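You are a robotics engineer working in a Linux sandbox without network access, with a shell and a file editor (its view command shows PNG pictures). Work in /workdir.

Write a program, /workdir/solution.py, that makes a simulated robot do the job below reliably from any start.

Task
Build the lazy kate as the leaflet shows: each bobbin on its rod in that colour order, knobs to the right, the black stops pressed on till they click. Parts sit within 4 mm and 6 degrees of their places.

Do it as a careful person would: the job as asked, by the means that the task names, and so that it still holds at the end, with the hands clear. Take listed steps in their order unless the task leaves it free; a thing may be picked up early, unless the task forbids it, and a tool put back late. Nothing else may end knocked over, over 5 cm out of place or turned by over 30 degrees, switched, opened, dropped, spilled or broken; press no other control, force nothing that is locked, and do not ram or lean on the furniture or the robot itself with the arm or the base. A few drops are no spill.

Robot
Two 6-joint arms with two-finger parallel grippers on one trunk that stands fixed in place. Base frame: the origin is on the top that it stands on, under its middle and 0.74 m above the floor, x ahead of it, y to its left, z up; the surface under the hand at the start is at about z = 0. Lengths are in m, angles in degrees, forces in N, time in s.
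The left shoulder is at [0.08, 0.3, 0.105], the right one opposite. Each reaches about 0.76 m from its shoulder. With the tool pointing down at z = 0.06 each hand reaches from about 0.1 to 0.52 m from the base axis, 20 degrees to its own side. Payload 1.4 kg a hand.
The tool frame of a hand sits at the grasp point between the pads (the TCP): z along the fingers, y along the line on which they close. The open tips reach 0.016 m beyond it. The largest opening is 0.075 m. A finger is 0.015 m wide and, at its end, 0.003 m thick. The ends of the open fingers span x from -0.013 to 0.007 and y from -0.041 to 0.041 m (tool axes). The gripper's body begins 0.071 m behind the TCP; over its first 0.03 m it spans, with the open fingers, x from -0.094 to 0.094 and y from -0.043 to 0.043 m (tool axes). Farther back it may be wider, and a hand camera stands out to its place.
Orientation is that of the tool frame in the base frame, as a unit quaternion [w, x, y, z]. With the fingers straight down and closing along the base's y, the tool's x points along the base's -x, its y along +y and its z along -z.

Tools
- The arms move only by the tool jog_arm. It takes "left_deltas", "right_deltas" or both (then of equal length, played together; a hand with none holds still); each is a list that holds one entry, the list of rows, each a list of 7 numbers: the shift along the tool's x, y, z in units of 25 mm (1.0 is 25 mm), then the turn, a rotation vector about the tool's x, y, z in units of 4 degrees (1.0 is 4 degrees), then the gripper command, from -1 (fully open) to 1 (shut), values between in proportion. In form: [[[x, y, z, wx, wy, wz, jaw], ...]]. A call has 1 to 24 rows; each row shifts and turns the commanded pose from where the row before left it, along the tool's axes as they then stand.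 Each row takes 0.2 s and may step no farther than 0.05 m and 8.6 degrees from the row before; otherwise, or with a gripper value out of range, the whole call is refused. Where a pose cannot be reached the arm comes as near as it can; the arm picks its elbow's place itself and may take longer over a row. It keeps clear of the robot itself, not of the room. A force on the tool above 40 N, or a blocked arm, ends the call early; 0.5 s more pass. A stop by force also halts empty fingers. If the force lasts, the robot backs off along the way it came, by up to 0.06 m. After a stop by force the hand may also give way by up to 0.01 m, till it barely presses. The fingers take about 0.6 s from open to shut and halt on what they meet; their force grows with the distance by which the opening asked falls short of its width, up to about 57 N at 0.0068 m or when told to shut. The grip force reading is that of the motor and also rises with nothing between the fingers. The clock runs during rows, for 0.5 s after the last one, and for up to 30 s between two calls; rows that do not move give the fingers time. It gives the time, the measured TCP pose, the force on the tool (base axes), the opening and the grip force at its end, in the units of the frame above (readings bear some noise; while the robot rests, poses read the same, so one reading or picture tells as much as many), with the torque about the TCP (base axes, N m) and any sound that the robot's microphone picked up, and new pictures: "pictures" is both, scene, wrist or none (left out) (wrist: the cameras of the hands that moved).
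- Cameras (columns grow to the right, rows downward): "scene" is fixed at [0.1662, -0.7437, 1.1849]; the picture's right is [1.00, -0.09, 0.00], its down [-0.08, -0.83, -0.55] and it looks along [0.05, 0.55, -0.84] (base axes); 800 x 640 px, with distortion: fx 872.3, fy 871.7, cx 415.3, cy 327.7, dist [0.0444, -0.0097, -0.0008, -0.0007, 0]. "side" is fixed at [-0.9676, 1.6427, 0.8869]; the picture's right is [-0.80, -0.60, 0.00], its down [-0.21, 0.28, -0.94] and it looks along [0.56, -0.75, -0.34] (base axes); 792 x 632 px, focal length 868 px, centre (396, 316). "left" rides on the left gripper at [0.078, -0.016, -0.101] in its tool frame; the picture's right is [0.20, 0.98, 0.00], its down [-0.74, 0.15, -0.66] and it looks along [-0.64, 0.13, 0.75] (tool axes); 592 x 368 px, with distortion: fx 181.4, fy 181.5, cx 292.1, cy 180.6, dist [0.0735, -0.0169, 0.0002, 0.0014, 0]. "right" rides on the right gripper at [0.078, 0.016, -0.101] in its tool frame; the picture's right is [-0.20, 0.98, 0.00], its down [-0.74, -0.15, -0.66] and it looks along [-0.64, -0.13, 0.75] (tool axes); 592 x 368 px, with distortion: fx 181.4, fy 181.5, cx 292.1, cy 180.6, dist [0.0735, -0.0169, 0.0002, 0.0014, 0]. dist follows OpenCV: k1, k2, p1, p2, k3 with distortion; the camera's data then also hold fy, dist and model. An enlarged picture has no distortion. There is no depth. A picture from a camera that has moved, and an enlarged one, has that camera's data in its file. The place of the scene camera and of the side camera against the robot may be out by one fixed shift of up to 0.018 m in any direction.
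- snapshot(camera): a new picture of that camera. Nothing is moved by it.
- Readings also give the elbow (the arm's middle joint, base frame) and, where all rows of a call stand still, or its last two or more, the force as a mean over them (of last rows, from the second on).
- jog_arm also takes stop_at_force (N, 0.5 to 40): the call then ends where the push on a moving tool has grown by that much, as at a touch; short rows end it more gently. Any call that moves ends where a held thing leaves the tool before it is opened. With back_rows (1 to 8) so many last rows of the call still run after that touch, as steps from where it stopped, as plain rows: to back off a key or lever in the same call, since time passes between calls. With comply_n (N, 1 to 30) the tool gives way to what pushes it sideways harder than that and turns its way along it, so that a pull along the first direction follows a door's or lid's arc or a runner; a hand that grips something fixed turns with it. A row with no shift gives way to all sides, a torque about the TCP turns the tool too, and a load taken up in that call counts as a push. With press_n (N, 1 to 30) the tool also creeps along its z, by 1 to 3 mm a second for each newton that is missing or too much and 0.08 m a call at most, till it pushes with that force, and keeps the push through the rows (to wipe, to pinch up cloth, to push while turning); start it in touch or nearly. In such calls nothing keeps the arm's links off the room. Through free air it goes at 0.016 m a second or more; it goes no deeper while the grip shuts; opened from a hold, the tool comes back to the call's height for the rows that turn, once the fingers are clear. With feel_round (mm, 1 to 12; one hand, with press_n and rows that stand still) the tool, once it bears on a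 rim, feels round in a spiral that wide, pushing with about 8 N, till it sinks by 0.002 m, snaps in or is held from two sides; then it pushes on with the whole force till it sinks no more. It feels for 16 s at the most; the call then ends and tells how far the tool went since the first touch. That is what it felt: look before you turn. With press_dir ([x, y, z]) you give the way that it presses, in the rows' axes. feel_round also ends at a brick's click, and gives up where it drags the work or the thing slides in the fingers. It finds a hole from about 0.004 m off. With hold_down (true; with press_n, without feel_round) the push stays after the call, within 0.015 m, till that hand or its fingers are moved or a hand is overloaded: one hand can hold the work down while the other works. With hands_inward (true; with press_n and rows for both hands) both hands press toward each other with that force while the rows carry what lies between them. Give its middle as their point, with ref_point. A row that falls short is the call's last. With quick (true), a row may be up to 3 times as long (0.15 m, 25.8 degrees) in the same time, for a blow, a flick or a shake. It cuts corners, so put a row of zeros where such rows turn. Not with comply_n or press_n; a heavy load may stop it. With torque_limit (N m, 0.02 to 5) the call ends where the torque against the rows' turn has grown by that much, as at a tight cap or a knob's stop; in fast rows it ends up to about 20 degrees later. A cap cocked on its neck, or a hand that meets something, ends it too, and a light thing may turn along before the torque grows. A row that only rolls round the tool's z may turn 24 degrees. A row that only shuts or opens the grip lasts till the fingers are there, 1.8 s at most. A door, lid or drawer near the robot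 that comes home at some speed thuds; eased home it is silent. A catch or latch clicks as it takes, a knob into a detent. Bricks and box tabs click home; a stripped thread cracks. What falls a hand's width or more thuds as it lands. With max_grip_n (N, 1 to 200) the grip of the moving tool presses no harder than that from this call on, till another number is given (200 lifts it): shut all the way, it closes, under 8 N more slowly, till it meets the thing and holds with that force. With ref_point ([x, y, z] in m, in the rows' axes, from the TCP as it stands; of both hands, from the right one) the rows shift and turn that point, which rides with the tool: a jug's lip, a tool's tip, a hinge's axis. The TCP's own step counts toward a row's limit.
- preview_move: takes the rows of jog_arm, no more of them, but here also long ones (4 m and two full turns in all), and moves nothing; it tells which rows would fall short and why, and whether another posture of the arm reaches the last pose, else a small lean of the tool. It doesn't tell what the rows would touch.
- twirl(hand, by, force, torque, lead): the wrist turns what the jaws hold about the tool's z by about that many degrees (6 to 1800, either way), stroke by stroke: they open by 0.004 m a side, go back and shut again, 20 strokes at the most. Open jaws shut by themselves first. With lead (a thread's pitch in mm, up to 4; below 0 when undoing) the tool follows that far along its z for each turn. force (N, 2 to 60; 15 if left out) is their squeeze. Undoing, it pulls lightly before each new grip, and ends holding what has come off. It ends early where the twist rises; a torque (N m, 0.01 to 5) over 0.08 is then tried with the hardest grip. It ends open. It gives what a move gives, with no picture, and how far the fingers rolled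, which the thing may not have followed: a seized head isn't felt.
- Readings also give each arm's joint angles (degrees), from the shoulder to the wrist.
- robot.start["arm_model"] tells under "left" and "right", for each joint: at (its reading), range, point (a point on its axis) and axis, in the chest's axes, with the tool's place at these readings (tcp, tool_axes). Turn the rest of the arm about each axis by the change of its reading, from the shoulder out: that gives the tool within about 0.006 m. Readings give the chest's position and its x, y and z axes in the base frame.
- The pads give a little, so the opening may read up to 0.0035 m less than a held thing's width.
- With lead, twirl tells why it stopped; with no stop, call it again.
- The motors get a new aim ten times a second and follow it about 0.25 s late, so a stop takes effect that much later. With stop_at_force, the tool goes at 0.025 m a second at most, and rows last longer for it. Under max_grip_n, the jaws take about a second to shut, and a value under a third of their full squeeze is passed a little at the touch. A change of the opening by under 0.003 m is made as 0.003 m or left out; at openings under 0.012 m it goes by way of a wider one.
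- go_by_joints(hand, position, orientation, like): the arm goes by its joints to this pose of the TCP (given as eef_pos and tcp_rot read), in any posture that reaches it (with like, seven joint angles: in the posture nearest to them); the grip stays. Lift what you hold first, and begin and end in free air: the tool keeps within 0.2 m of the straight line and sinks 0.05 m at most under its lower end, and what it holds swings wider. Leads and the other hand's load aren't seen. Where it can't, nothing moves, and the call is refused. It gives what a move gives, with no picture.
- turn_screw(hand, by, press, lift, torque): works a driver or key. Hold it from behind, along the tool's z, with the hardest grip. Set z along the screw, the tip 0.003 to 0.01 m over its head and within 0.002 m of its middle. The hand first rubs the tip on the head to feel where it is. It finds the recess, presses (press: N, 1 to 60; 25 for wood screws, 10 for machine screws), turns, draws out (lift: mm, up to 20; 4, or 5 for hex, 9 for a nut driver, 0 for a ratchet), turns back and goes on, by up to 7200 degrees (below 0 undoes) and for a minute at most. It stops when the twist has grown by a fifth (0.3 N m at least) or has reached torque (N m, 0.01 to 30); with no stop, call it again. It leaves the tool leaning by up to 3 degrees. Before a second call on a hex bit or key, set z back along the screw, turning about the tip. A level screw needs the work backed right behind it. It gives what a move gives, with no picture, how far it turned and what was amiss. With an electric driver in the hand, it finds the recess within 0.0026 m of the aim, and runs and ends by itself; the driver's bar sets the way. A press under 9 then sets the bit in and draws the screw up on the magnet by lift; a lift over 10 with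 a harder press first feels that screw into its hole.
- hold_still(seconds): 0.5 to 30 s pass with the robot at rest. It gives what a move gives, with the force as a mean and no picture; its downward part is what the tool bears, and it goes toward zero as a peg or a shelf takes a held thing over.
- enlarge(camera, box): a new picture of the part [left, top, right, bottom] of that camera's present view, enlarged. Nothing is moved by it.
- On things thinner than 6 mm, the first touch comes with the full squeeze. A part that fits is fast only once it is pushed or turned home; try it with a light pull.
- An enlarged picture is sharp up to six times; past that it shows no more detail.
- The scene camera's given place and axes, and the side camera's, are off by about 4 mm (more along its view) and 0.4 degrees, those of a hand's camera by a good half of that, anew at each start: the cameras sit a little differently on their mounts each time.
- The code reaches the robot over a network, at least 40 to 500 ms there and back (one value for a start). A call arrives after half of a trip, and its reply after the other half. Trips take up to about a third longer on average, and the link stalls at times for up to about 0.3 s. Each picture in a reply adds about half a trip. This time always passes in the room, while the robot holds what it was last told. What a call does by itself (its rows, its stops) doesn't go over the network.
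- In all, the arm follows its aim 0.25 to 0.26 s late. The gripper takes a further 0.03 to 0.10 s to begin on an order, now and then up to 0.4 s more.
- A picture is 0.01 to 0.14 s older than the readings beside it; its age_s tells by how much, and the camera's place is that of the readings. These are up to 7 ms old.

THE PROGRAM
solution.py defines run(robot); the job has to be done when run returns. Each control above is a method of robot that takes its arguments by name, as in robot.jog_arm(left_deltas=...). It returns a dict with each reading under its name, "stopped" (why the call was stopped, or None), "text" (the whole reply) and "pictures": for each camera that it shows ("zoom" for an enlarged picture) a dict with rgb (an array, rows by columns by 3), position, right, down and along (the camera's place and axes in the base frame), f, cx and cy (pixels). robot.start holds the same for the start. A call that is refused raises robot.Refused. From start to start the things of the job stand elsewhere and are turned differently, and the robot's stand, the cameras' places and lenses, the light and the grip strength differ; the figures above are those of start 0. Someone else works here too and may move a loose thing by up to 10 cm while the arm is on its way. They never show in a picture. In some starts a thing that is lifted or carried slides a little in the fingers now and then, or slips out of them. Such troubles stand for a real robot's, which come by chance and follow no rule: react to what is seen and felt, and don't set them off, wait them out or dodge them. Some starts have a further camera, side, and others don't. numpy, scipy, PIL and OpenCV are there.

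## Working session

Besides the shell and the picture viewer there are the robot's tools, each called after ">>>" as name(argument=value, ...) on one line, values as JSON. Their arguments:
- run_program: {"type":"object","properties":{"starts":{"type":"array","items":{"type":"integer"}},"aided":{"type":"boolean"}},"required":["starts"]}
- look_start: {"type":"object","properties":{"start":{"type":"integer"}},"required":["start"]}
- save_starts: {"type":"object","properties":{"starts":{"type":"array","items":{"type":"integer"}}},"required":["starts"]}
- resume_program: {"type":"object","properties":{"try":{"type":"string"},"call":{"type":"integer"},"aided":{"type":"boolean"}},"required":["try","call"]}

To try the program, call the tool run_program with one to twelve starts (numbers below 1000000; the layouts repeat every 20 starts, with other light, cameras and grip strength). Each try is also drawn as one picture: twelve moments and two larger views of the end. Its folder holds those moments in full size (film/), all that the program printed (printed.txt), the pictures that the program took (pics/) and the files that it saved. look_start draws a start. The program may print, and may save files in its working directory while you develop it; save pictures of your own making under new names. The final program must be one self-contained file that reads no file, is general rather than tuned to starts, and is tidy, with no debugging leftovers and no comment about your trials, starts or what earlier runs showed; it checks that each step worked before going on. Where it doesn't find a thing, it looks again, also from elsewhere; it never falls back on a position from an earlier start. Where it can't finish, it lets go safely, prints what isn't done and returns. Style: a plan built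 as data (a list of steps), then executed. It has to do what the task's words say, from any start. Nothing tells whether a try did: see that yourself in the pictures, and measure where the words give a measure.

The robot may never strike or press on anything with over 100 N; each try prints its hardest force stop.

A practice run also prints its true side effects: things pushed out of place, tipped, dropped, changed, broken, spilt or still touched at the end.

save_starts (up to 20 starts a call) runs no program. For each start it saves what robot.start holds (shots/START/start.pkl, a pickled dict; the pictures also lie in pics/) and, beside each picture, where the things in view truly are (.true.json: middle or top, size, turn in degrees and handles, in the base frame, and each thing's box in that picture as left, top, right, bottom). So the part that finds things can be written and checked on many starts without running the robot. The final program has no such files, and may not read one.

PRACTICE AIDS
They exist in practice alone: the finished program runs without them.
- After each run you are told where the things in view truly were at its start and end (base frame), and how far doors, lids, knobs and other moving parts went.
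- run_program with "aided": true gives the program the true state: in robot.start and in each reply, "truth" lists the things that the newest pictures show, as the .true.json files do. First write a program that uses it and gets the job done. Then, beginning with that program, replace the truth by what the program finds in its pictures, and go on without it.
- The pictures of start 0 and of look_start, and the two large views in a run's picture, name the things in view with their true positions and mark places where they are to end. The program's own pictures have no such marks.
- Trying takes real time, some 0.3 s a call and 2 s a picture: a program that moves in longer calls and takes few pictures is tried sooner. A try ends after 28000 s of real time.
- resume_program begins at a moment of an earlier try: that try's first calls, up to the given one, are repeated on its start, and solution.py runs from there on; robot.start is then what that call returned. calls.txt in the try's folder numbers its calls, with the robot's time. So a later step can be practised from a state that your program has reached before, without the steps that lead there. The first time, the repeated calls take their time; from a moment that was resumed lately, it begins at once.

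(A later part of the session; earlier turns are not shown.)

```bash
cd /workdir && cp -r src src_v19 && wc -l src/*.py && ls && cat lg.sh && cat harness.py x8.py
```

```text
   124 src/a_geometry.py
   161 src/b_shapes.py
   114 src/c_parts.py
   454 src/d_vision.py
   318 src/e_arms.py
   161 src/f_kit.py
   137 src/g_watching.py
   276 src/h_handling.py
   348 src/i_job.py
  2093 total
__pycache__
build.py
cal1.py
cal2.py
cal3.py
cal4.py
cams.pkl
common.py
dev.py
dev2.py
dims.json
drops.py
ed.py
exp_lib.py
f1.txt
f2.txt
fake.py
final_v1.py
harness.py
hook.py
kin0.py
lg.sh
lint.py
misses.py
o1.txt
o2.txt
off.py
pics
resume.txt
runs
sh2.py
shares.py
sheet.py
shots
skimage_free.py
solution.py
src
src_v1
src_v14
src_v15
src_v16
src_v17
src_v18
src_v19
start0
stats.sh
t1.py
t10.py
t11.py
t12.py
t13.py
t14.py
t15.py
t16.py
t17.py
t18.py
t19.py
t2.py
t20.py
t21.py
t22.py
t3.py
t4.py
t5.py
t6.py
t7.py
t8.py
t9.py
truth_all.txt
view
x1.py
x2.py
x3.py
x4.py
x5.py
x6.py
x7.py
x8.py
#!/bin/bash
# lg.sh run from to : compact log between two call numbers
awk -v a=$2 -v b=$3 '/^#/{n=substr($1,2)+0} n>=a && n<=b' runs/$1/log.txt | grep -v ^TRUTH | sed -e 's/ t=[0-9.]*//; s/  */ /g; s/\[ /[/g; s/ \]/]/g' | cut -c1-${4:-150}
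def drop_in_travel(j, name, share):
    """The fingers open for a moment part way along the next carry of this part."""
    route = j.route
    def once(hand, goal):
        path = route(hand, goal)
        if hand.held and hand.held.name == name:
            del j.route
            k = max(int(len(path) * share), 1)
            track = glide([hand.command] + [hand.reading_at(T) for T in path[:k + 2]], 28, 8)
            if len(track) > 20: j.play({hand: track[:-8]}); track = track[-8:]
            rows = [[*(pose_twist(inv(A) @ B) / spread(25, 4)).tolist(), 1 if i < len(track) - 3 else 1 - 2 * (hand.width + 16) / 75] for i, (A, B) in enumerate(zip([hand.command] + track, track))]
            j.call("jog_arm", **{hand.name + "_deltas": [rows]}); hand.command = track[-1]
            log("MISCHIEF drop", name, _S["n"], hand.held.T[:3, 3] / MM, round(share, 2))
            j.call("jog_arm", **{hand.name + "_deltas": [[[0, 0, 0, 0, 0, 0, 1]] * 4]})
            raise Setback("dropped")
        return path
    j.route = once
def rng():
    return np.random.default_rng(int(abs(float(_pk.load(open("start.pkl", "rb"))["pictures"]["scene"]["position"][0])) * 1e4))
def drive(robot, steps, mischief):
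    import traceback
    j, tag = begin(robot)
    first = 0 if tag is None else int(tag.split()[0]) + 1
    plan = mischief(j, rng())
    for k in steps:
        if k < first: continue
        try:
            if k in plan: drop_in_travel(j, *plan[k])
            if j.carry_out(PLAN[k]):
                checkpoint(j, f"{k - 1} failed"); j.give_up(); print("NOT DONE from", PLAN[k].label); _flush(None); return
        except Exception as e:
            log("FAILED", k, traceback.format_exc()); print("failed", k, e); checkpoint(j, f"{k - 1} crashed"); return
        checkpoint(j, f"{k} {PLAN[k].label}")
    print("built")
def drop_in_travel(j, name, share):
    """The fingers open for a moment part way along the next carry of this part."""
    route = j.route
    def once(hand, goal):
        path = route(hand, goal)
        if hand.held and hand.held.name == name:
            del j.route
            k = max(int(len(path) * share), 1)
            track = glide([hand.command] + [hand.reading_at(T) for T in path[:k + 2]], 28, 8)
            if len(track) > 20: j.play({hand: track[:-8]}); track = track[-8:]
            rows = [[*(pose_twist(inv(A) @ B) / spread(25, 4)).tolist(), 1 if i < len(track) - 3 else 1 - 2 * (hand.width + 16) / 75] for i, (A, B) in enumerate(zip([hand.command] + track, track))]
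            j.call("jog_arm", **{hand.name + "_deltas": [rows]}); hand.command = track[-1]
            log("MISCHIEF drop", name, _S["n"], hand.held.T[:3, 3] / MM, round(share, 2))
            j.call("jog_arm", **{hand.name + "_deltas": [[[0, 0, 0, 0, 0, 0, 1]] * 4]})
            raise Setback("dropped")
        return path
    j.route = once
def rng():
    return np.random.default_rng(int(abs(float(_pk.load(open("start.pkl", "rb"))["pictures"]["scene"]["position"][0])) * 1e4))
def drive(robot, steps, mischief):
    import traceback
    j, tag = begin(robot)
    first = 0 if tag is None else int(tag.split()[0]) + 1
    plan = mischief(j, rng())
    for k in steps:
        if k < first: continue
        try:
            if k in plan: drop_in_travel(j, *plan[k])
            if j.carry_out(PLAN[k]):
                checkpoint(j, f"{k - 1} failed"); j.give_up(); print("NOT DONE from", PLAN[k].label); _flush(None); return
        except Exception as e:
            log("FAILED", k, traceback.format_exc()); print("failed", k, e); checkpoint(j, f"{k - 1} crashed"); return
        checkpoint(j, f"{k} {PLAN[k].label}")
    print("built")
def run(robot):
    drive(robot, range(3), lambda j, r: {1: ("right board", r.uniform(0.1, 1)), 2: ("left board", r.uniform(0.1, 0.9))})
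```

```bash
cd /workdir && cat src/a_geometry.py src/b_shapes.py src/c_parts.py
```

```text
"""Builds the lazy kate of the leaflet with two arms.

A model of the kit, the arms and the cameras is kept true by fitting its edges to pictures. PLAN, at the end,
lists the leaflet's steps; each one looks, acts and checks its result, and is tried again after a setback.
"""
import re
from collections import defaultdict, namedtuple
from contextlib import contextmanager, suppress
from dataclasses import dataclass
from functools import cache, cached_property, lru_cache
from itertools import chain, product

import cv2
import numpy as np
from scipy.linalg import block_diag
from scipy.spatial import ConvexHull
from scipy.spatial.transform import Rotation

MM = 0.001
DEG = np.pi / 180
X, Y, Z = np.eye(3)
SIGNS = np.array(list(product((-1, 1), repeat=3)))


# ---------------------------------------------------------------- rigid motions

def rot(vector):
    return cv2.Rodrigues(np.asarray(vector, float))[0]


def rotvec(matrix):
    return Rotation.from_matrix(matrix[:3, :3]).as_rotvec()


def pose(position=(0, 0, 0), rotation=None):
    T = np.eye(4)
    T[:3, 3] = position
    if rotation is not None:
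        T[:3, :3] = rotation
    return T


def shift(x=0.0, y=0.0, z=0.0):
    """A translation given in millimetres."""
    return pose(np.array([x, y, z]) * MM)


def turn(axis, degrees):
    return pose(rotation=rot(axis * degrees * DEG))


def inv(T):
    return pose(-T[:3, :3].T @ T[:3, 3], T[:3, :3].T)


def apply(T, points):
    return np.asarray(points) @ T[:3, :3].T + T[:3, 3]


def unit(v):
    return v / (np.linalg.norm(v, axis=-1, keepdims=True) + 1e-12)


def skew(v):
    return np.cross(np.eye(3), v)


def adjoint(T):
    """Carries a twist (shift, turn) from the frame T into the frame that T is given in."""
    R = T[:3, :3]
    return np.block([[R, skew(T[:3, 3]) @ R], [np.zeros((3, 3)), R]])


def twist_pose(twist):
    return pose(twist[:3], rot(twist[3:]))


def pose_twist(T):
    return np.r_[T[:3, 3], rotvec(T)]


def spread(mm, degrees):
    """Standard deviations of a twist."""
    return np.r_[np.broadcast_to(mm, 3) * MM, np.broadcast_to(degrees, 3) * DEG]


def square(matrix):
    """The rotation that is nearest to a matrix of rounded numbers."""
    u, _, v = np.linalg.svd(matrix)
    return u @ v


def gap(A, B):
    """Millimetres and degrees between two poses."""
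    return np.linalg.norm(A[:3, 3] - B[:3, 3]) / MM, np.linalg.norm(rotvec(A[:3, :3].T @ B[:3, :3])) / DEG


def blend(A, B, share):
    return pose(A[:3, 3] + share * (B[:3, 3] - A[:3, 3]), A[:3, :3] @ rot(share * rotvec(A[:3, :3].T @ B[:3, :3])))


def glide(poses, mm, degrees):
    """The poses after the first, with others between them so that no step is longer than given."""
    steps = []
    for A, B in zip(poses, poses[1:]):
        count = max(int(np.ceil(max(np.divide(gap(A, B), (mm, degrees))) - 1e-6)), 1)
        steps += [blend(A, B, (k + 1) / count) for k in range(count)]
    return steps


def aim(yaw=0.0, lean_y=0.0, lean_x=0.0):
    """The tool pointing down, turned about the vertical, then with its fingers leaning towards +y and +x."""
    return turn(Y, -lean_x) @ turn(X, lean_y) @ turn(Z, yaw) @ turn(Y, 180)


def backed(T, mm):
    """The tool drawn upwards in the plane of its fingers."""
    return shift(*(mm * unit(Z - T[2, 1] * T[:3, 1]))) @ T


def level(T):
    """The frame rolled about its y axis till its z axis is as upright as can be."""
    x = unit(np.cross(T[:3, 1], Z))
    return pose(T[:3, 3], np.c_[x, T[:3, 1], np.cross(x, T[:3, 1])])


# ---------------------------------------------------------------- shapes (sizes in millimetres)

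COLOURS = {
    "mat": (75, 72, 75), "rail": (185, 140, 82), "base": (215, 148, 82), "board": (125, 74, 48),
    "flange": (205, 152, 92), "knob": (205, 135, 75), "steel": (175, 165, 150), "stop": (50, 47, 49),
    "post": (110, 62, 38), "brass": (200, 145, 55), "finger": (70, 67, 65),
    "red": (195, 28, 22), "teal": (70, 145, 112), "yellow": (235, 168, 25),
}
SCREEN, AIR = "screen", "air"


def tone(rgb):
    """Log brightness and two log colour ratios: their steps don't depend on gain or colour cast."""
    log = np.log(np.asarray(rgb, np.float32) + 12)
    r, g, b = log[..., 0], log[..., 1], log[..., 2]
    return np.stack([(r + g + b) / 3, r - g, g - b], -1)


def circle(centre, axis, radius, count):
    a = np.roll(axis, 1)
    angle = np.linspace(0, 2 * np.pi, count, endpoint=False)[:, None]
    radial = np.cos(angle) * a + np.sin(angle) * np.cross(axis, a)
    return centre + radius * radial, radial


class Shape:
    """Convex solids, which hide things and give colours, and the edges that show in a picture."""

    def __init__(self):
        self.solids, self.hulls, self.edges, self.tubes, self.hoops = [], [], [], [], []

    def solid(self, corners, material):
        corners = np.asarray(corners, float) * MM
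        hull = ConvexHull(corners)
        self.hulls.append(hull)
        planes = np.unique(hull.equations.round(6), axis=0)
        centre = (corners.min(0) + corners.max(0)) / 2
        self.solids.append((planes, centre, np.linalg.norm(corners - centre, axis=1).max(), material))
        return self

    def line(self, a, b, hollow=(0, 0, 0)):
        """A straight edge; `hollow` points to the side on which a recess lies."""
        a, b = np.asarray(a, float), np.asarray(b, float)
        length = np.linalg.norm(b - a)
        count = max(int(round(length)), 2)
        points = a + (np.arange(count)[:, None] + 0.5) / count * (b - a)
        self.edges.append(np.c_[points * MM, np.tile(np.r_[(b - a) / count, hollow] * MM, (count, 1))])
        return self

    def ring(self, centre, axis, radius, hollow=False):
        points, radial = circle(np.asarray(centre, float), axis, radius, 96)
        steps = np.cross(axis, radial) * radius * 2 * np.pi / 96
        self.edges.append(np.c_[points, steps, -radial * hollow] * MM)
        return self

    def box(self, centre, size, material, edges=True):
        corners = np.asarray(centre) + SIGNS * np.asarray(size) / 2
        for i in range(8):
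            for bit in (1, 2, 4):
                if edges and not i & bit:
                    self.line(corners[i], corners[i | bit])
        return self.solid(corners, material)

    def lathe(self, axis, profile, material, rings=None):
        """A convex turned solid; the profile lists (place along the axis, radius)."""
        for i in range(len(profile)) if rings is None else rings:
            self.ring(axis * profile[i][0], axis, profile[i][1])
        vague = 0.7 * MM if material == "steel" else 0
        self.tubes += [(axis, *np.array([*a, *b]) * MM, vague) for a, b in zip(profile, profile[1:])]
        return self.solid(np.vstack([circle(axis * h, axis, r, 24)[0] for h, r in profile]), material)

    def hoop(self, centre, axis, radius, wire, material):
        points, radial = circle(np.asarray(centre, float), axis, radius, 32)
        self.hoops.append((points * MM, np.cross(axis, radial) * radius * np.pi / 16 * MM, wire * MM))
        sections = [[p + wire * side for side in (r, -r, axis, -axis)] for p, r in zip(points[::4], radial[::4])]
        for a, b in zip(sections, sections[1:] + sections[:1]):
            self.solid(a + b, material)
        return self

    @cached_property
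    def skin(self):
        """Points all over the surface, a few millimetres apart."""
        points = []
        for a, b, c in np.vstack([hull.points[hull.simplices] for hull in self.hulls]):
            count = int(max(np.linalg.norm([a - b, b - c, c - a], axis=1)) / (4 * MM)) + 1
            u, v = (w[..., None] / count for w in np.triu_indices(count + 1))
            points.append(a + u * (b - a) + (1 - v) * (c - a))
        points = np.vstack(points)
        return points[np.unique(np.round(points / (4 * MM)), axis=0, return_index=True)[1]]

    @cached_property
    def middle(self):
        return (self.skin.min(0) + self.skin.max(0)) / 2

    @cached_property
    def creases(self):
        """Random points on the solids' edges, points farther in, the normals of the faces that meet; and their materials."""
        rows, materials, random = [], [], np.random.default_rng(0)
        for (hull, (_, centre, _, material)), k in product(zip(self.hulls, self.solids), range(3)):
            ends, normals = hull.points[np.delete(hull.simplices, k, 1)], hull.equations[:, :3]
            rows += zip(ends[:, 0], ends[:, 1], normals, normals[hull.neighbors[:, k]], [centre] * len(ends))
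            materials += [material] * len(ends)
        a, b, one, other, centre = np.transpose(rows, (1, 0, 2))
        length, bend = np.linalg.norm([b - a, one - other], axis=2)
        count = int(np.clip(200 / np.average(bend, weights=length * (bend > 0.02)), 160, 400))
        pick = random.choice(len(a), count, p=length * (bend > 0.02) / np.sum(length[bend > 0.02]))
        points = a[pick] + random.random((count, 1)) * (b - a)[pick]
        inner = centre[pick] + np.sqrt(random.random((count, 1))) * (points - centre[pick])
        return np.float32([points - self.middle, inner - self.middle, one[pick], other[pick]]), np.array(materials)[pick]

    def distance(self, points, T, limit):
        """How near points come to the solids at the pose T, up to a limit; below zero inside them."""
        middle = points.mean(0)
        extent = np.abs(points - middle).max() * np.sqrt(3)
        middle, local = apply(inv(T), middle), None
        for planes, centre, radius, _ in self.solids:
            if np.max(planes[:, :3] @ middle + planes[:, 3]) < extent + limit:
                local = apply(inv(T), points) if local is None else local
                near = local[np.sum((local - centre) ** 2, 1) < (radius + max(limit, 0)) ** 2]
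                if len(near):
                    limit = min(limit, (planes[:, :3] @ near.T + planes[:, 3:]).max(0).min())
        return limit

    def outline(self, eye):
        """For an eye in the shape's frame, rows of: a point, the step along the edge, the side of a recess, and
        the shift by which the rim of shiny metal may seem to lie elsewhere."""
        rows = list(self.edges)
        for axis, h0, r0, h1, r1, vague in self.tubes:
            across = eye - axis * (eye @ axis)
            cos = (r0 + (r1 - r0) / (h1 - h0) * (eye @ axis - h0)) / (np.linalg.norm(across) + 1e-9)
            if abs(cos) < 0.99:
                count = max(int(round(2 * abs(h1 - h0) / MM)), 2)
                share = (np.arange(count)[:, None] + 0.5) / count
                for side in (-1, 1):
                    radial = cos * unit(across) + side * np.sqrt(1 - cos * cos) * np.cross(axis, unit(across))
                    a, b = axis * h0 + r0 * radial, axis * h1 + r1 * radial
                    rows.append(np.c_[a + share * (b - a), np.tile(np.r_[(b - a) / count, 0, 0, 0, vague * radial], (count, 1))])
        for points, steps, wire in self.hoops:
            rows += [np.c_[points + side * unit(np.cross(steps, eye - points)), steps] for side in (-wire, wire)]
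        return np.vstack([np.pad(block, ((0, 0), (0, 12 - block.shape[1]))) for block in rows])

    def hits(self, eye, rays):
        """For each solid that some rays may meet: those rays, where they enter it and its core, and the face."""
        for planes, centre, radius, material in self.solids:
            along = rays @ (centre - eye)
            gap2 = np.sum((centre - eye) ** 2)
            near = np.flatnonzero((gap2 - along ** 2 < radius ** 2) & (along > -radius))
            if material == AIR or not len(near):
                continue
            rate = rays[near] @ planes[:, :3].T
            rate[np.abs(rate) < 1e-9] = 1e-9
            height = planes[:, :3] @ eye + planes[:, 3]
            entries = []
            for skin in (0.3 * MM, 0.0):
                t = -(height + skin) / rate
                inward = np.where(rate < 0, t, -np.inf)
                first = inward.max(1)
                entries.append(np.where((first < np.where(rate > 0, t, np.inf).min(1)) & (first > 0), first, np.inf))
            yield near, entries[1], entries[0], planes[inward.argmax(1), :3], material


# ---------------------------------------------------------------- the parts and the gripper

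MAT_TOP, BASE_TOP = 8, 10
SLOT_X, SLOT_Y, SLOT_FLOOR = 12, 51, -2
POST_X, POST_FLOOR = -107, -5.5
HOLE_PITCH, HOLE_Z = 68, 12
ROD_TIP = 141


def base_shape():
    shape = Shape().box((0, 0, -0.1), (248, 144, 19.8), "base").ring((POST_X, 0, 9.8), Z, 6.3, True)
    for y in (-SLOT_Y, SLOT_Y):
        for s in (-1, 1):
            shape.line((SLOT_X - 100.3, y + s * 6.3, 9.8), (SLOT_X + 100.3, y + s * 6.3, 9.8), -s * Y)
            shape.line((SLOT_X + s * 100.3, y - 6.3, 9.8), (SLOT_X + s * 100.3, y + 6.3, 9.8), -s * X)
    return shape


def board_shape():
    shape = Shape().box((0, 0, -0.1), (199.8, 12, 61.8), "board")
    for x in (-HOLE_PITCH, 0, HOLE_PITCH):
        for y in (-6, 6):
            shape.ring((x, y, HOLE_Z), Y, 3.4, True)
    return shape


def bobbin_shape(colour):
    shape = Shape().lathe(Y, [(-37.4, 20), (-22.5, 22), (22.5, 22), (37.4, 20)], colour, (0, 3))
    for s in (-1, 1):
        shape.lathe(Y, [(s * 37.4, 27), (s * 41.6, 27), (s * 42.6, 26)], "flange", (0, 2))
        shape.ring((0, s * 42.6, 0), Y, 4.1, True)
    return shape


def rod_shape():
    """Its origin is the middle of the knob."""
    shape = Shape().lathe(Y, [(-12, 8), (-9, 11), (9, 11), (12, 9)], "knob")
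    return shape.lathe(Y, [(12, 3), (ROD_TIP - 4.8, 3), (ROD_TIP, 0.4)], "steel", (0, 2))


def stop_shape():
    return Shape().lathe(Y, [(-9.6, 11), (5.6, 11), (9.6, 8)], "stop").ring((0, -9.6, 0), Y, 2.8, True)


def post_shape():
    """Its origin is the middle of the foot."""
    shape = Shape().lathe(Z, [(0, 4.9), (1, 5.9), (67.5, 5.9), (68.5, 4.9)], "post", (1, 2))
    return shape.hoop((0, 0, 77.5), X, 8.8, 1.3, "brass")


def tray_shape():
    """The mat with the cradles that the parts come in; its origin is on the table."""
    shape = Shape().box((2, 0, 5), (282, 851, 6), "mat", False).box((2, 0, 3.5), (290, 860, 7), "rail", False)

    def cradle(x, y, size):
        shape.box((x, y, MAT_TOP + size[2] / 2), size, "rail")

    for s in (-1, 1):
        shape.line((2 + s * 141, -420, MAT_TOP), (2 + s * 141, 420, MAT_TOP))
        shape.line((-135, s * 425.5, MAT_TOP), (139, s * 425.5, MAT_TOP))
        for x in (-87.8, 2.2, 92.2):
            cradle(x + s * 21, 165, (5.8, 92, 4.2))
        for x in (-97.8, -42.8, 12.2):
            cradle(x + s * 10.5, 265, (3.8, 20, 2.2))
        for y in (335, 395):
            cradle(2, y + s * 10.4, (120, 7, 11.1))
    cradle(92, 265, (31.7, 31.7, 17.3))
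    cradle(2, -261.7, (194, 8, 19.3))
    cradle(2, -377.8, (194, 8, 11.3))
    return shape


# Cross sections of a finger: height, front, back, inner face, outer face.
FINGER = [(16, 7, -5.2, 0, 3), (-10.5, 7.35, -29, 1, 7.5), (-40, 7.75, -55, 2, 19.2),
          (-48, 8, -72, 2.3, 23), (-55, 8, -96, 2.5, 23), (-65, 8, -96, 3, 23)]


@lru_cache(maxsize=64)
def gripper_shape(opening):
    shape = Shape()
    for s in (-1, 1):
        sections = [[(x, s * (opening / 2 + y), z) for x in (front, back) for y in (inner, outer)]
                    for z, front, back, inner, outer in FINGER]
        for lower, upper in zip(sections, sections[1:]):
            shape.solid(lower + upper, "finger")
        tip, bend, root = sections[:3]
        for a, b in ((tip[1], bend[1]), (bend[1], root[1]), (tip[0], tip[1]), (tip[0], tip[2]), (tip[2], bend[2])):
            shape.line(a, b)
    shape.box((-43, 0, -72), (110, max(92, opening + 46), 28), SCREEN, False)
    shape.box((-44, 0, -140), (62, 62, 110), SCREEN, False)
    return shape.box((30, 0, -122), (90, 46, 16), SCREEN, False).box((86, 0, -110), (30, 64, 30), SCREEN, False)


def link_shape(joints):
    """The upper arm, the forearm and the wrist: the room to leave them, and the core that hides things."""
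    shape, ball = Shape(), np.vstack([np.eye(3), -np.eye(3), SIGNS / np.sqrt(3)])
    for radii, material in (((55, 100, 60, 50, 35), AIR), ((45, 55, 35, 30, 30), SCREEN)):
        balls = [joint / MM + radius * ball for joint, radius in zip(joints[1:], radii)]
        for a, b in zip(balls, balls[1:]):
            shape.solid(np.vstack([a, b]), material)
    return shape


def surroundings_shape():
    """Room that is left to the things round the tray."""
    shape = Shape().solid([(x, y, z) for x, z in ((150, 0), (275, 270), (400, 0)) for y in (-350, 350)], AIR)
    return shape.box((0, 565, 55), (400, 200, 110), AIR, False).box((0, -565, 33), (400, 200, 66), AIR, False)


def mast_shape():
    """Room that is left to the mast between the arms."""
    return Shape().solid(np.vstack([circle(x * X + z * Z, Z, 62, 8)[0] for x, z in ((0, 0), (0, 100), (-130, 400))]), AIR)
```

```bash
cd /workdir && cat src/d_vision.py
```

```text
# ---------------------------------------------------------------- what is where, and how surely

PIXEL_ORIGIN = -0.5
EDGE_NOISE = 1.2


class Node:
    """A rigid thing or a camera, placed against its parent. Its unknowns are a twist in its own axes."""
    size = 6

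    def __init__(self, name, local, shape=None, parent=None):
        self.name, self.local, self.shape, self.parent = name, local, shape, parent
        self.slot = slice(0, 0)

    @property
    def T(self):
        return self.local if self.parent is None else self.parent.T @ self.local

    def basis(self):
        return np.eye(6)[:, :self.size]

    def nudge(self, step):
        self.local = self.local @ twist_pose(self.basis() @ step)

    def memento(self):
        return self.local

    def restore(self, memento):
        self.local = memento


class Scenery(Node):
    """Something that is only in the way."""
    size = 0


class View:
    """A picture and the node of the camera that took it."""

    def __init__(self, picture, camera):
        self.camera, self.rgb = camera, picture["rgb"]
        self.focus = np.array([picture["f"], picture.get("fy", picture["f"])])
        self.centre = np.array([picture["cx"], picture["cy"]]) + PIXEL_ORIGIN
        self.dist = picture.get("dist")
        self.extent = np.array(self.rgb.shape[1::-1])
        self.smooth = cv2.GaussianBlur(self.rgb.astype(np.float32), (0, 0), 0.6)

    def pixels(self, points):
        """Pixels of points that are given in the camera's frame."""
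        p = points[..., :2] / np.maximum(points[..., 2:], 1e-3)
        if self.dist is not None:
            k1, k2, p1, p2, _ = self.dist
            x, y = p[..., 0], p[..., 1]
            r2 = np.minimum(x * x + y * y, 3.5)
            gain = 1 + k1 * r2 + k2 * r2 * r2
            p = np.stack([x * gain + 2 * p1 * x * y + p2 * (r2 + 2 * x * x),
                          y * gain + 2 * p2 * x * y + p1 * (r2 + 2 * y * y)], -1)
        return p * self.focus + self.centre

    def inside(self, uv, margin):
        return np.all((uv > margin) & (uv < self.extent - 1 - margin), -1)

    def colours(self, uv, image=None):
        uv = uv.astype(np.float32)
        return cv2.remap(self.smooth if image is None else image, uv[..., 0], uv[..., 1], cv2.INTER_LINEAR,
                         borderMode=cv2.BORDER_REPLICATE)


def camera_pose(picture):
    return pose(picture["position"], square(np.array([picture["right"], picture["down"], picture["along"]]).T))


def edge_odds(step, expected, known):
    """Log odds that a step of tone is the expected edge rather than a plain face or another edge."""
    def density(centre, width):
        return np.exp(-0.5 * np.sum(((step - centre) / width) ** 2, -1)) / np.prod(width, -1)

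    chroma = np.linalg.norm(expected[..., 1:], axis=-1, keepdims=True)
    width = np.concatenate([0.35 + 0.2 * np.abs(expected[..., :1]) + 0.1 * chroma,
                            0.07 + 0.15 * chroma + 0.15 * np.abs(expected[..., 1:])], -1)
    any_edge = density(0, np.array([0.7, 0.3, 0.3]))
    plain = density(0, np.array([0.06, 0.035, 0.035]))
    this_edge = np.where(known, density(0.85 * expected, width), any_edge)
    return np.clip(np.log((0.9 * this_edge + 0.1 * any_edge + 1e-9) / (0.3 * plain + 0.7 * any_edge + 1e-9)) + 1, -2, 4)


class Marks:
    """Points on the edges that a view should show, with the step of tone to expect across each."""

    def __init__(self, world, view, things, spacing, reach):
        self.view, self.things = view, things
        camera = view.camera.T
        rows = []
        for index, thing in enumerate(things):
            T = inv(camera) @ thing.T
            outline = thing.shape.outline(inv(T)[:3, 3])
            points = apply(T, outline[:, :3])
            uv = view.pixels(points)
            seen = (points[:, 2] > 0.015) & view.inside(uv, 3)
            outline, points, uv = outline[seen], points[seen], uv[seen]
            along, hollow, vague = (view.pixels(points + outline[:, k:k + 3] @ T[:3, :3].T) - uv for k in (3, 6, 9))
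            travelled = np.cumsum(np.linalg.norm(along, axis=1)) // spacing
            pick = np.flatnonzero(np.diff(travelled, prepend=0))
            normal = unit(along)[:, ::-1] * [1, -1]
            rows.append(np.c_[np.full(len(uv), index), outline[:, :3], points, uv, normal,
                              np.sign(np.sum(hollow * normal, 1)), np.sum(vague * normal, 1)][pick])
        rows = np.vstack(rows)
        points, normal = rows[:, 4:7], rows[:, 9:11]
        aside = np.c_[normal, np.zeros(len(rows))] * points[:, 2:] * reach / view.focus[0]
        rays = unit(np.vstack([points, points + aside, points - aside])) @ camera[:3, :3].T
        core, look, owner, screened = (a.reshape(3, len(rows), *a.shape[1:]) for a in world.cast(camera[:3, 3], rays))
        own = np.array([world.nodes.index(t) for t in things])[rows[:, 0].astype(int)]
        for side, sign in ((1, 1), (2, -1)):
            look[side, (rows[:, 11] == sign) & (owner[side] == own), 0] -= 0.75
        distance = np.linalg.norm(points, axis=1)
        keep = (core[0] > distance - 0.1 * MM) & np.all(screened > distance, 0)
        expected = (look[1] - look[2])[keep]
        self.known = ~np.isnan(expected[:, 0])
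        self.expected = np.nan_to_num(expected)
        self.owner, self.local = rows[keep, 0].astype(int), rows[keep, 1:4]
        self.normal, self.vague = normal[keep], rows[keep, 12]

    def __len__(self):
        return len(self.owner)

    def linearise(self, world):
        """The marks' pixels, and how they move with the world's unknowns."""
        to_camera = inv(self.view.camera.T)
        own_motion = world.motion(self.view.camera)
        uv, jacobian = np.zeros((len(self), 2)), np.zeros((len(self), 2, world.count))
        for index, thing in enumerate(self.things):
            mine = self.owner == index
            points = apply(to_camera @ thing.T, self.local[mine])
            uv[mine] = self.view.pixels(points)
            by_shift = np.stack([self.view.pixels(points + 1e-5 * axis) - uv[mine] for axis in (X, Y, Z)], -1) / 1e-5
            by_twist = np.concatenate([by_shift, np.cross(points[:, None], by_shift)], -1)
            jacobian[mine] = by_twist @ (adjoint(to_camera) @ (world.motion(thing) - own_motion))
        return uv, jacobian

    def odds(self, uv, reach, image=None):
        """Edge odds with the marks at these pixels (marks by trials by 2)."""
        aside = reach * self.normal[:, None]
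        step = tone(self.view.colours(uv + aside, image)) - tone(self.view.colours(uv - aside, image))
        return np.where(self.view.inside(uv, 1), edge_odds(step, self.expected[:, None], self.known[:, None, None][..., 0]), -0.5)

    def candidates(self, uv, span, count=4):
        """The clearest edges along each mark's normal: their offsets in pixels and their odds."""
        offsets = np.arange(-span - 2.5, span + 2.6, 0.5)
        track = uv[:, None] + offsets[:, None] * self.normal[:, None]
        tangent = (self.normal[:, ::-1] * [-1, 1])[:, None]
        profile = sum(self.view.colours(track + k * tangent) for k in (-1.5, 0, 1.5)) / 3
        slope = np.linalg.norm(profile[:, 6:-2] - profile[:, 2:-6], axis=-1)
        tones = tone(profile)
        odds = edge_odds(tones[:, 8:] - tones[:, :-8], self.expected[:, None], self.known[:, None])[:, 1:-1]
        before, here, after = slope[:, :-2], slope[:, 1:-1], slope[:, 2:]
        odds[(here <= before) | (here < after) | (here < 4) | ~self.view.inside(track[:, 5:-5], 2)] = -np.inf
        best = np.argsort(-odds, 1)[:, :count]
        place = offsets[5:-5] + 0.25 * (before - after) / np.minimum(before - 2 * here + after, -1e-6)
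        return np.take_along_axis(place, best, 1), np.take_along_axis(odds, best, 1)


class Support:
    """How many of each thing's marks lay on fitting edges, view by view."""

    def __init__(self, marks=(), fitting=()):
        self.counts = defaultdict(list)
        for m, fits in zip(marks, fitting):
            for index, thing in enumerate(m.things):
                self.counts[thing].append((int(np.sum(fits[m.owner == index])), int(np.sum(m.owner == index))))

    def share(self, thing, pick=min):
        """The share of fitting marks in the worst (or best) of the views that show the thing well; nan if none does."""
        least = max([15] + [0.25 * total for _, total in self.counts[thing]])
        return pick((found / total for found, total in self.counts[thing] if total >= least), default=np.nan)

    def overall(self, thing):
        found, total = np.sum([(0, 10)] + self.counts[thing], 0)
        return found / total

    def score(self, thing, toll=0.4):
        return sum(found - toll * total for found, total in self.counts[thing])


class World:
    """All nodes with one joint covariance, corrected by fitting edges to pictures (an iterated Kalman filter)."""

    def __init__(self):
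        self.nodes, self.count, self.cov = [], 0, np.zeros((0, 0))
        self.random = np.random.default_rng(0)

    def add(self, node, deviation=()):
        node.slot = slice(self.count, self.count + node.size)
        self.nodes.append(node)
        self.count += node.size
        self.cov = np.pad(self.cov, (0, node.size))
        self.loosen(node, deviation)
        return node

    def loosen(self, node, deviation, frame=None):
        """Grow less sure of the node; the deviations are along its own axes or those of another frame."""
        root = np.diag(deviation) if frame is None else adjoint(inv(node.T) @ frame) * deviation
        self.cov[node.slot, node.slot] += root @ root.T

    def motion(self, node):
        """The node's twist in the base frame per unit of each unknown."""
        result = np.zeros((6, self.count))
        while node is not None:
            result[:, node.slot] = adjoint(node.T) @ node.basis()
            node = node.parent
        return result

    def hand_over(self, node, parent):
        """Let the node ride with another parent from now on."""
        change = np.eye(self.count)
        change[node.slot] = adjoint(inv(node.T)) @ (self.motion(node) - self.motion(parent))
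        node.local = node.T if parent is None else inv(parent.T) @ node.T
        node.parent = parent
        self.cov = change @ self.cov @ change.T

    def put(self, node, parent, local, deviation):
        """Forget where the node was thought to be, and place it anew."""
        node.parent, node.local = parent, local
        self.cov[node.slot], self.cov[:, node.slot] = 0, 0
        self.loosen(node, deviation)

    def cast(self, eye, rays):
        """Per ray: distance to the first core, tone and node of the first face, distance to the first screen."""
        depth, core, screened = np.full((3, len(rays)), np.inf)
        look, owner = np.full((len(rays), 3), np.nan), np.full(len(rays), -1)
        for index, node in enumerate(self.nodes):
            if node.shape is None:
                continue
            T = node.T
            for near, entry, deep, face, material in node.shape.hits(apply(inv(T), eye), rays @ T[:3, :3]):
                if material == SCREEN:
                    screened[near] = np.minimum(screened[near], entry)
                    continue
                core[near] = np.minimum(core[near], deep)
                first = entry < depth[near]
                depth[near[first]], owner[near[first]] = entry[first], index
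                shade = 0.4 * (face[first] @ T[2, :3] - 1)
                look[near[first]] = tone(COLOURS[material]) + shade[:, None] * X
        return core, look, owner, screened

    def memento(self):
        return [node.memento() for node in self.nodes], self.cov.copy()

    def restore(self, memento):
        for node, kept in zip(self.nodes, memento[0]):
            node.restore(kept)
        self.cov = memento[1].copy()

    def fit(self, views, things):
        """Correct all unknowns so that the edges of these things lie on those in the views, and tell how well they do."""
        values, vectors = np.linalg.eigh(self.cov)
        root = (vectors * np.sqrt(np.maximum(values, 0)))[:, values > 1e-13]
        start = self.memento()

        def move_to(state):
            self.restore(start)
            step = root @ state
            for node in self.nodes:
                if node.size:
                    node.nudge(step[node.slot])

        def sight(spacing, reach):
            marks = [m for m in (Marks(self, view, things, spacing, reach) for view in views) if len(m)]
            return [(m, uv, jacobian @ root) for m in marks for uv, jacobian in [m.linearise(self)]]

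        state, covariance = np.zeros(root.shape[1]), np.eye(root.shape[1])
        support, sights = Support(), sight(7, 3)
        blur = np.percentile(np.concatenate([np.linalg.norm(J, axis=(1, 2)) for _, _, J in sights]), 80) if sights else 0
        while blur > 2.5:
            reach = float(np.clip(blur / 2.5, 2.5, 9))
            sights = sight(max(9, 2 * reach), reach)
            if sights:
                state, covariance = self._gather(sights, state, covariance, reach)
                move_to(state)
            blur = 0 if reach < 4 else 1.2 * reach
        for widths in ((3, 2.2, 1.6, 1.2, 1), (1.4, 1, 0.8, 0.6, 0.6)):
            sights = sight(6, 2)
            if sights:
                state, covariance, fitting = self._settle(sights, state, widths)
                support = Support([m for m, _, _ in sights], fitting)
                move_to(state)
        self.cov = root @ covariance @ root.T
        self.surprise, self.sights = np.linalg.norm(state), sights  # dev
        return support

    def search(self, view, things, reach, step, yaws, count):
        """The likeliest places of things that moved together on the table, as poses of the first of them."""
        first, kept, found = things[0], things[0].local, []
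        image = cv2.GaussianBlur(view.smooth, (0, 0), 1.2)
        ticks = np.arange(-reach, reach + 1, step) * MM
        offsets = np.stack(np.meshgrid(ticks, ticks, [0]), -1).reshape(-1, 3)
        to_camera, start = inv(view.camera.T), first.T
        for yaw in yaws:
            turned = pose(start[:3, 3], turn(Z, yaw)[:3, :3] @ start[:3, :3])
            first.local = kept @ inv(start) @ turned
            marks = Marks(self, view, things, 9, 3)
            if len(marks):
                points = np.vstack([apply(things[i].T, p) for i, p in zip(marks.owner, marks.local)])
                score = np.concatenate([marks.odds(view.pixels(apply(to_camera, points[:, None] + part)), 3, image).sum(0)
                                        for part in np.array_split(offsets, len(offsets) // 1000 + 1)])
                grid = score.reshape(len(ticks), -1).astype(np.float32)
                peaks = np.flatnonzero(grid == cv2.dilate(grid, np.ones((5, 5))))
                found += [(score[i], pose(offsets[i]) @ turned) for i in peaks[np.argsort(-score[peaks])[:count]]]
        first.local = kept
        return sorted(found, key=lambda pair: -pair[0])[:count]

    def _gather(self, sights, state, covariance, reach):
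        """Random search, narrowing step by step, for the state with the best edge odds."""
        images = [cv2.GaussianBlur(m.view.smooth, (0, 0), reach / 2.5) for m, _, _ in sights]
        flat = np.vstack([J.reshape(-1, len(state)) for _, _, J in sights])
        root = np.linalg.cholesky(covariance)
        _, gains, directions = np.linalg.svd(flat @ root, full_matrices=False)
        axes = root @ directions[:max(np.sum(gains > 0.5 * np.sqrt(len(flat) / 2)), 1)].T
        trials = self.random.normal(size=(900, axes.shape[1])) * 1.2
        trials[0] = 0
        for _ in range(7):
            score = -0.5 * np.sum((state + trials @ axes.T) ** 2, 1) * 4
            for (marks, uv, J), image in zip(sights, images):
                moved = uv[:, None] + np.einsum("nij,tj->nti", J @ axes, trials, optimize=True)
                score += np.maximum(marks.odds(moved, reach, image), -0.5).sum(0)
            elite = trials[np.argsort(-score)[:24]]
            parents = elite[self.random.integers(0, 24, (3, 300))]
            parents[0] = elite[(24 * self.random.random(300) ** 2).astype(int)]
            trials = np.vstack([elite, parents[0] + 0.4 * (parents[1] - parents[2])
                                + 0.02 * self.random.normal(size=parents[0].shape)])
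        narrow = flat.T @ flat / (len(flat) * (reach / 4) ** 2)
        return state + axes @ elite[0], np.linalg.inv(np.eye(len(state)) + narrow)

    @staticmethod
    def _settle(sights, state, widths):
        """Least squares on the nearest fitting edges, with a narrowing tolerance; also tells which marks fit."""
        found = [m.candidates(uv, np.ceil(3 * widths[0])) for m, uv, _ in sights]
        offsets, odds = (np.vstack(a) for a in zip(*found))
        J = np.c_[np.vstack([np.einsum("ni,nij->nj", m.normal, jacobian) for m, _, jacobian in sights]),
                  block_diag(*(m.vague[:, None] for m, _, _ in sights))]
        count = len(state)
        origin = state = np.pad(state, (0, len(sights)))
        for width in widths:
            misses = offsets - (J @ (state - origin))[:, None]
            belief = np.exp(np.minimum(odds, 2.5) - 0.5 * (misses / width) ** 2)
            belief /= belief.sum(1, keepdims=True) + 1
            weight = belief.sum(1)
            goal = (belief * offsets).sum(1) / (weight + 1e-9) + J @ origin
            trust = weight / (EDGE_NOISE * width / widths[-1]) ** 2
            covariance = np.linalg.inv(np.eye(len(state)) + J.T @ (J * trust[:, None]))
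            state = covariance @ (J.T @ (trust * goal))
        fitting = np.split(weight > 0.4, np.cumsum([len(m) for m, _, _ in sights])[:-1])
        return state[:count], covariance[:count, :count], fitting


class Sighting:
    """How much the pixels of an enlarged view speak for a shape that the world lacks: by colour, and as edges facing each way."""

    def __init__(self, world, view, shape):
        self.view, self.shape = view, shape
        T = view.camera.T
        view.camera = Node(view.camera.name, T)
        uv = np.stack(np.meshgrid(*(np.arange(0, size, 2) for size in view.extent)), -1)
        rays = unit(np.dstack([(uv - view.centre) / view.focus, np.ones(uv.shape[:2])])).reshape(-1, 3) @ T[:3, :3].T
        core, look, _, screened = (a.reshape(*uv.shape[:2], *a.shape[1:]) for a in world.cast(T[:3, 3], rays))
        self.depth = np.pad(np.minimum(core, screened)[1:-1, 1:-1], 1)
        tones = tone(view.colours(uv))

        def paler(colour):
            return (colour - tone(COLOURS["mat"])) * (1, 0.75, 0.75) - 0.1 * X

        def density(colour):
            chroma = np.abs(paler(colour)) * (0, 1, 1)
            width = (0.33, 0.03, 0.03) + 0.1 * chroma + 0.03 * np.linalg.norm(chroma, axis=-1, keepdims=True)
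            return np.exp(-0.5 * np.sum(((tones - paler(colour)) / width) ** 2, -1)) / (15.7 * np.prod(width, -1)) + 0.5

        known = ~np.isnan(look[..., 0])
        tones -= np.median((tones - paler(look))[known & (screened > core)], 0) if np.any(known & (screened > core)) else 0
        materials, self.materials = np.unique(shape.creases[1], return_inverse=True)
        colours, usual = [tone(COLOURS[material]) for material in materials], np.where(known, density(look), 12)
        self.faces = np.float32([np.clip(np.log(density(colour) / usual), -2, 2) for colour in colours])
        image = cv2.GaussianBlur(view.smooth, (0, 0), 1)
        steps = [tone(view.colours(uv - way[:2], image)) - tone(view.colours(uv + way[:2], image)) for way in circle(0, Z, 3, 16)[0]]
        self.edges = np.float32([[np.maximum(edge_odds(step, np.nan_to_num(colour - look) - 0.15 * X, known), -1)
                                  for step in steps] for colour in colours])

    def score(self, rotations, places, count):
        """The evidence for the shape with its middle at these places, from so many points on its creases."""
        T, (points, inner, one, other) = self.view.camera.T, self.shape.creases[0][:, :count]
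        rotations, places = np.float32(T[:3, :3].T @ rotations), np.float32(apply(inv(T), places))
        eyes = -np.einsum("nij,ni->nj", rotations, places)
        a, b = (eyes @ normals.T - np.sum(normals * points, 1) for normals in (one, other))
        n, k = np.nonzero(a * b < 0)
        outward = one[k] * np.abs(b[n, k, None]) + other[k] * np.abs(a[n, k, None])
        outward, points, inner = (np.einsum("nij,nj->ni", rotations[n], v) for v in (outward, points[k], inner[k]))
        way = np.round(np.arctan2(outward[:, 1], outward[:, 0]) * 8 / np.pi).astype(int)
        total = 0
        for spots, maps, index in ((points + places[n], self.edges, [way]), (inner + places[n], self.faces, [])):
            u, v = np.clip(self.view.pixels(spots) / 2 + 0.5, 0, np.subtract(self.depth.shape[::-1], 1)).astype(int).T
            total += (np.linalg.norm(spots, axis=1) < self.depth[v, u] + 6 * MM) * maps[(self.materials[k], *index, v, u)]
        return np.bincount(n, total, len(places))


def likely_poses(sightings, axis, middle, scatter, random):
    """Poses round a place, likeliest first, at which the sighted shape may have come to rest: a search by climbing."""
    shape, count = sightings[0].shape, 60000
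    points = shape.creases[0][0]
    levers = np.maximum([np.linalg.norm(np.cross(points, way), axis=1).max() for way in (X, Y, Z)], 12 * MM)

    def score(rotations, places, samples=None):
        batches = zip(*(np.array_split(a, len(a) // 1000 + 1) for a in (rotations, places)))
        seen = np.concatenate([sum(sighting.score(*batch, samples) for sighting in sightings) for batch in batches])
        lowest = ((rotations[:, 2] @ points[:80].T).min(1) + places[:, 2]) / MM
        slope = np.arcsin(np.clip(rotations[:, 2] @ axis, -1, 1))
        return seen - 5 * np.abs(lowest - np.clip(lowest, 0, 65)) - 150 * np.sin(2 * slope) ** 2

    angles = np.c_[random.uniform(0, 360, count), random.normal(random.choice((0, 0, 0, 0, 90, -90), count), 10),
                   random.uniform(0, 360, count)]
    rotations = Rotation.from_euler("ZYX", angles, degrees=True).as_matrix() @ np.roll(np.eye(3), -np.argmax(axis), 0)
    places = np.c_[random.normal(middle[:2], scatter * MM, (count, 2)),
                   (5 + random.exponential(18, count)) * MM - (rotations[:, 2] @ points[:80].T).min(1)]
    scores = score(rotations, places, len(points) // 3)
    for keep, stride in ((600, 15), (300, 12), (150, 9), (75, 6), (40, 4), (20, 3)):
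        order = np.argsort(-scores)
        cells = np.c_[places / (6 * MM), np.abs(rotations @ axis) * 2][order].round()
        best = order[np.sort(np.unique(cells, axis=0, return_index=True)[1])[:keep]]
        rotations, places = rotations[best], places[best]
        for _ in range(6):
            size = (len(places), 12, 6)
            steps = random.normal(0, stride * MM, size) * (random.random(size) < 0.6) * np.linspace(0, 1, 12)[:, None]
            places = (places[:, None] + steps[..., :3] @ rotations.transpose(0, 2, 1)).reshape(-1, 3)
            rotations = np.repeat(rotations, 12, 0) @ Rotation.from_rotvec((steps[..., 3:] / levers).reshape(-1, 3)).as_matrix()
            scores = score(rotations, places)
            best = scores.reshape(-1, 12).argmax(1) + 12 * np.arange(size[0])
            rotations, places, scores = rotations[best], places[best], scores[best]
    return [pose(places[k], rotations[k]) @ pose(-shape.middle) for k in np.argsort(-scores)]


def best_fit(sightings, things, guesses):
    """Of these poses of the sighted shape, fitted to the edges, the one that is best borne out, and its share of marks."""
    world, fits = World(), []
    for thing in things:
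        world.add(Scenery(thing.name, thing.T, thing.shape))
    for sighting in sightings:
        world.add(sighting.view.camera, spread(0.7, 0.1))
    ghost = world.add(Node("ghost", np.eye(4), sightings[0].shape), spread(2.5, 3))
    start = world.memento()
    for ghost.local in guesses:
        support = world.fit([sighting.view for sighting in sightings], [ghost])
        fits.append((support.score(ghost), ghost.T, support.overall(ghost)))
        world.restore(start)
    log("fits", [(round(a), round(c, 2)) for a, _, c in fits])
    return max(fits, key=lambda fit: fit[0])[1:]
```

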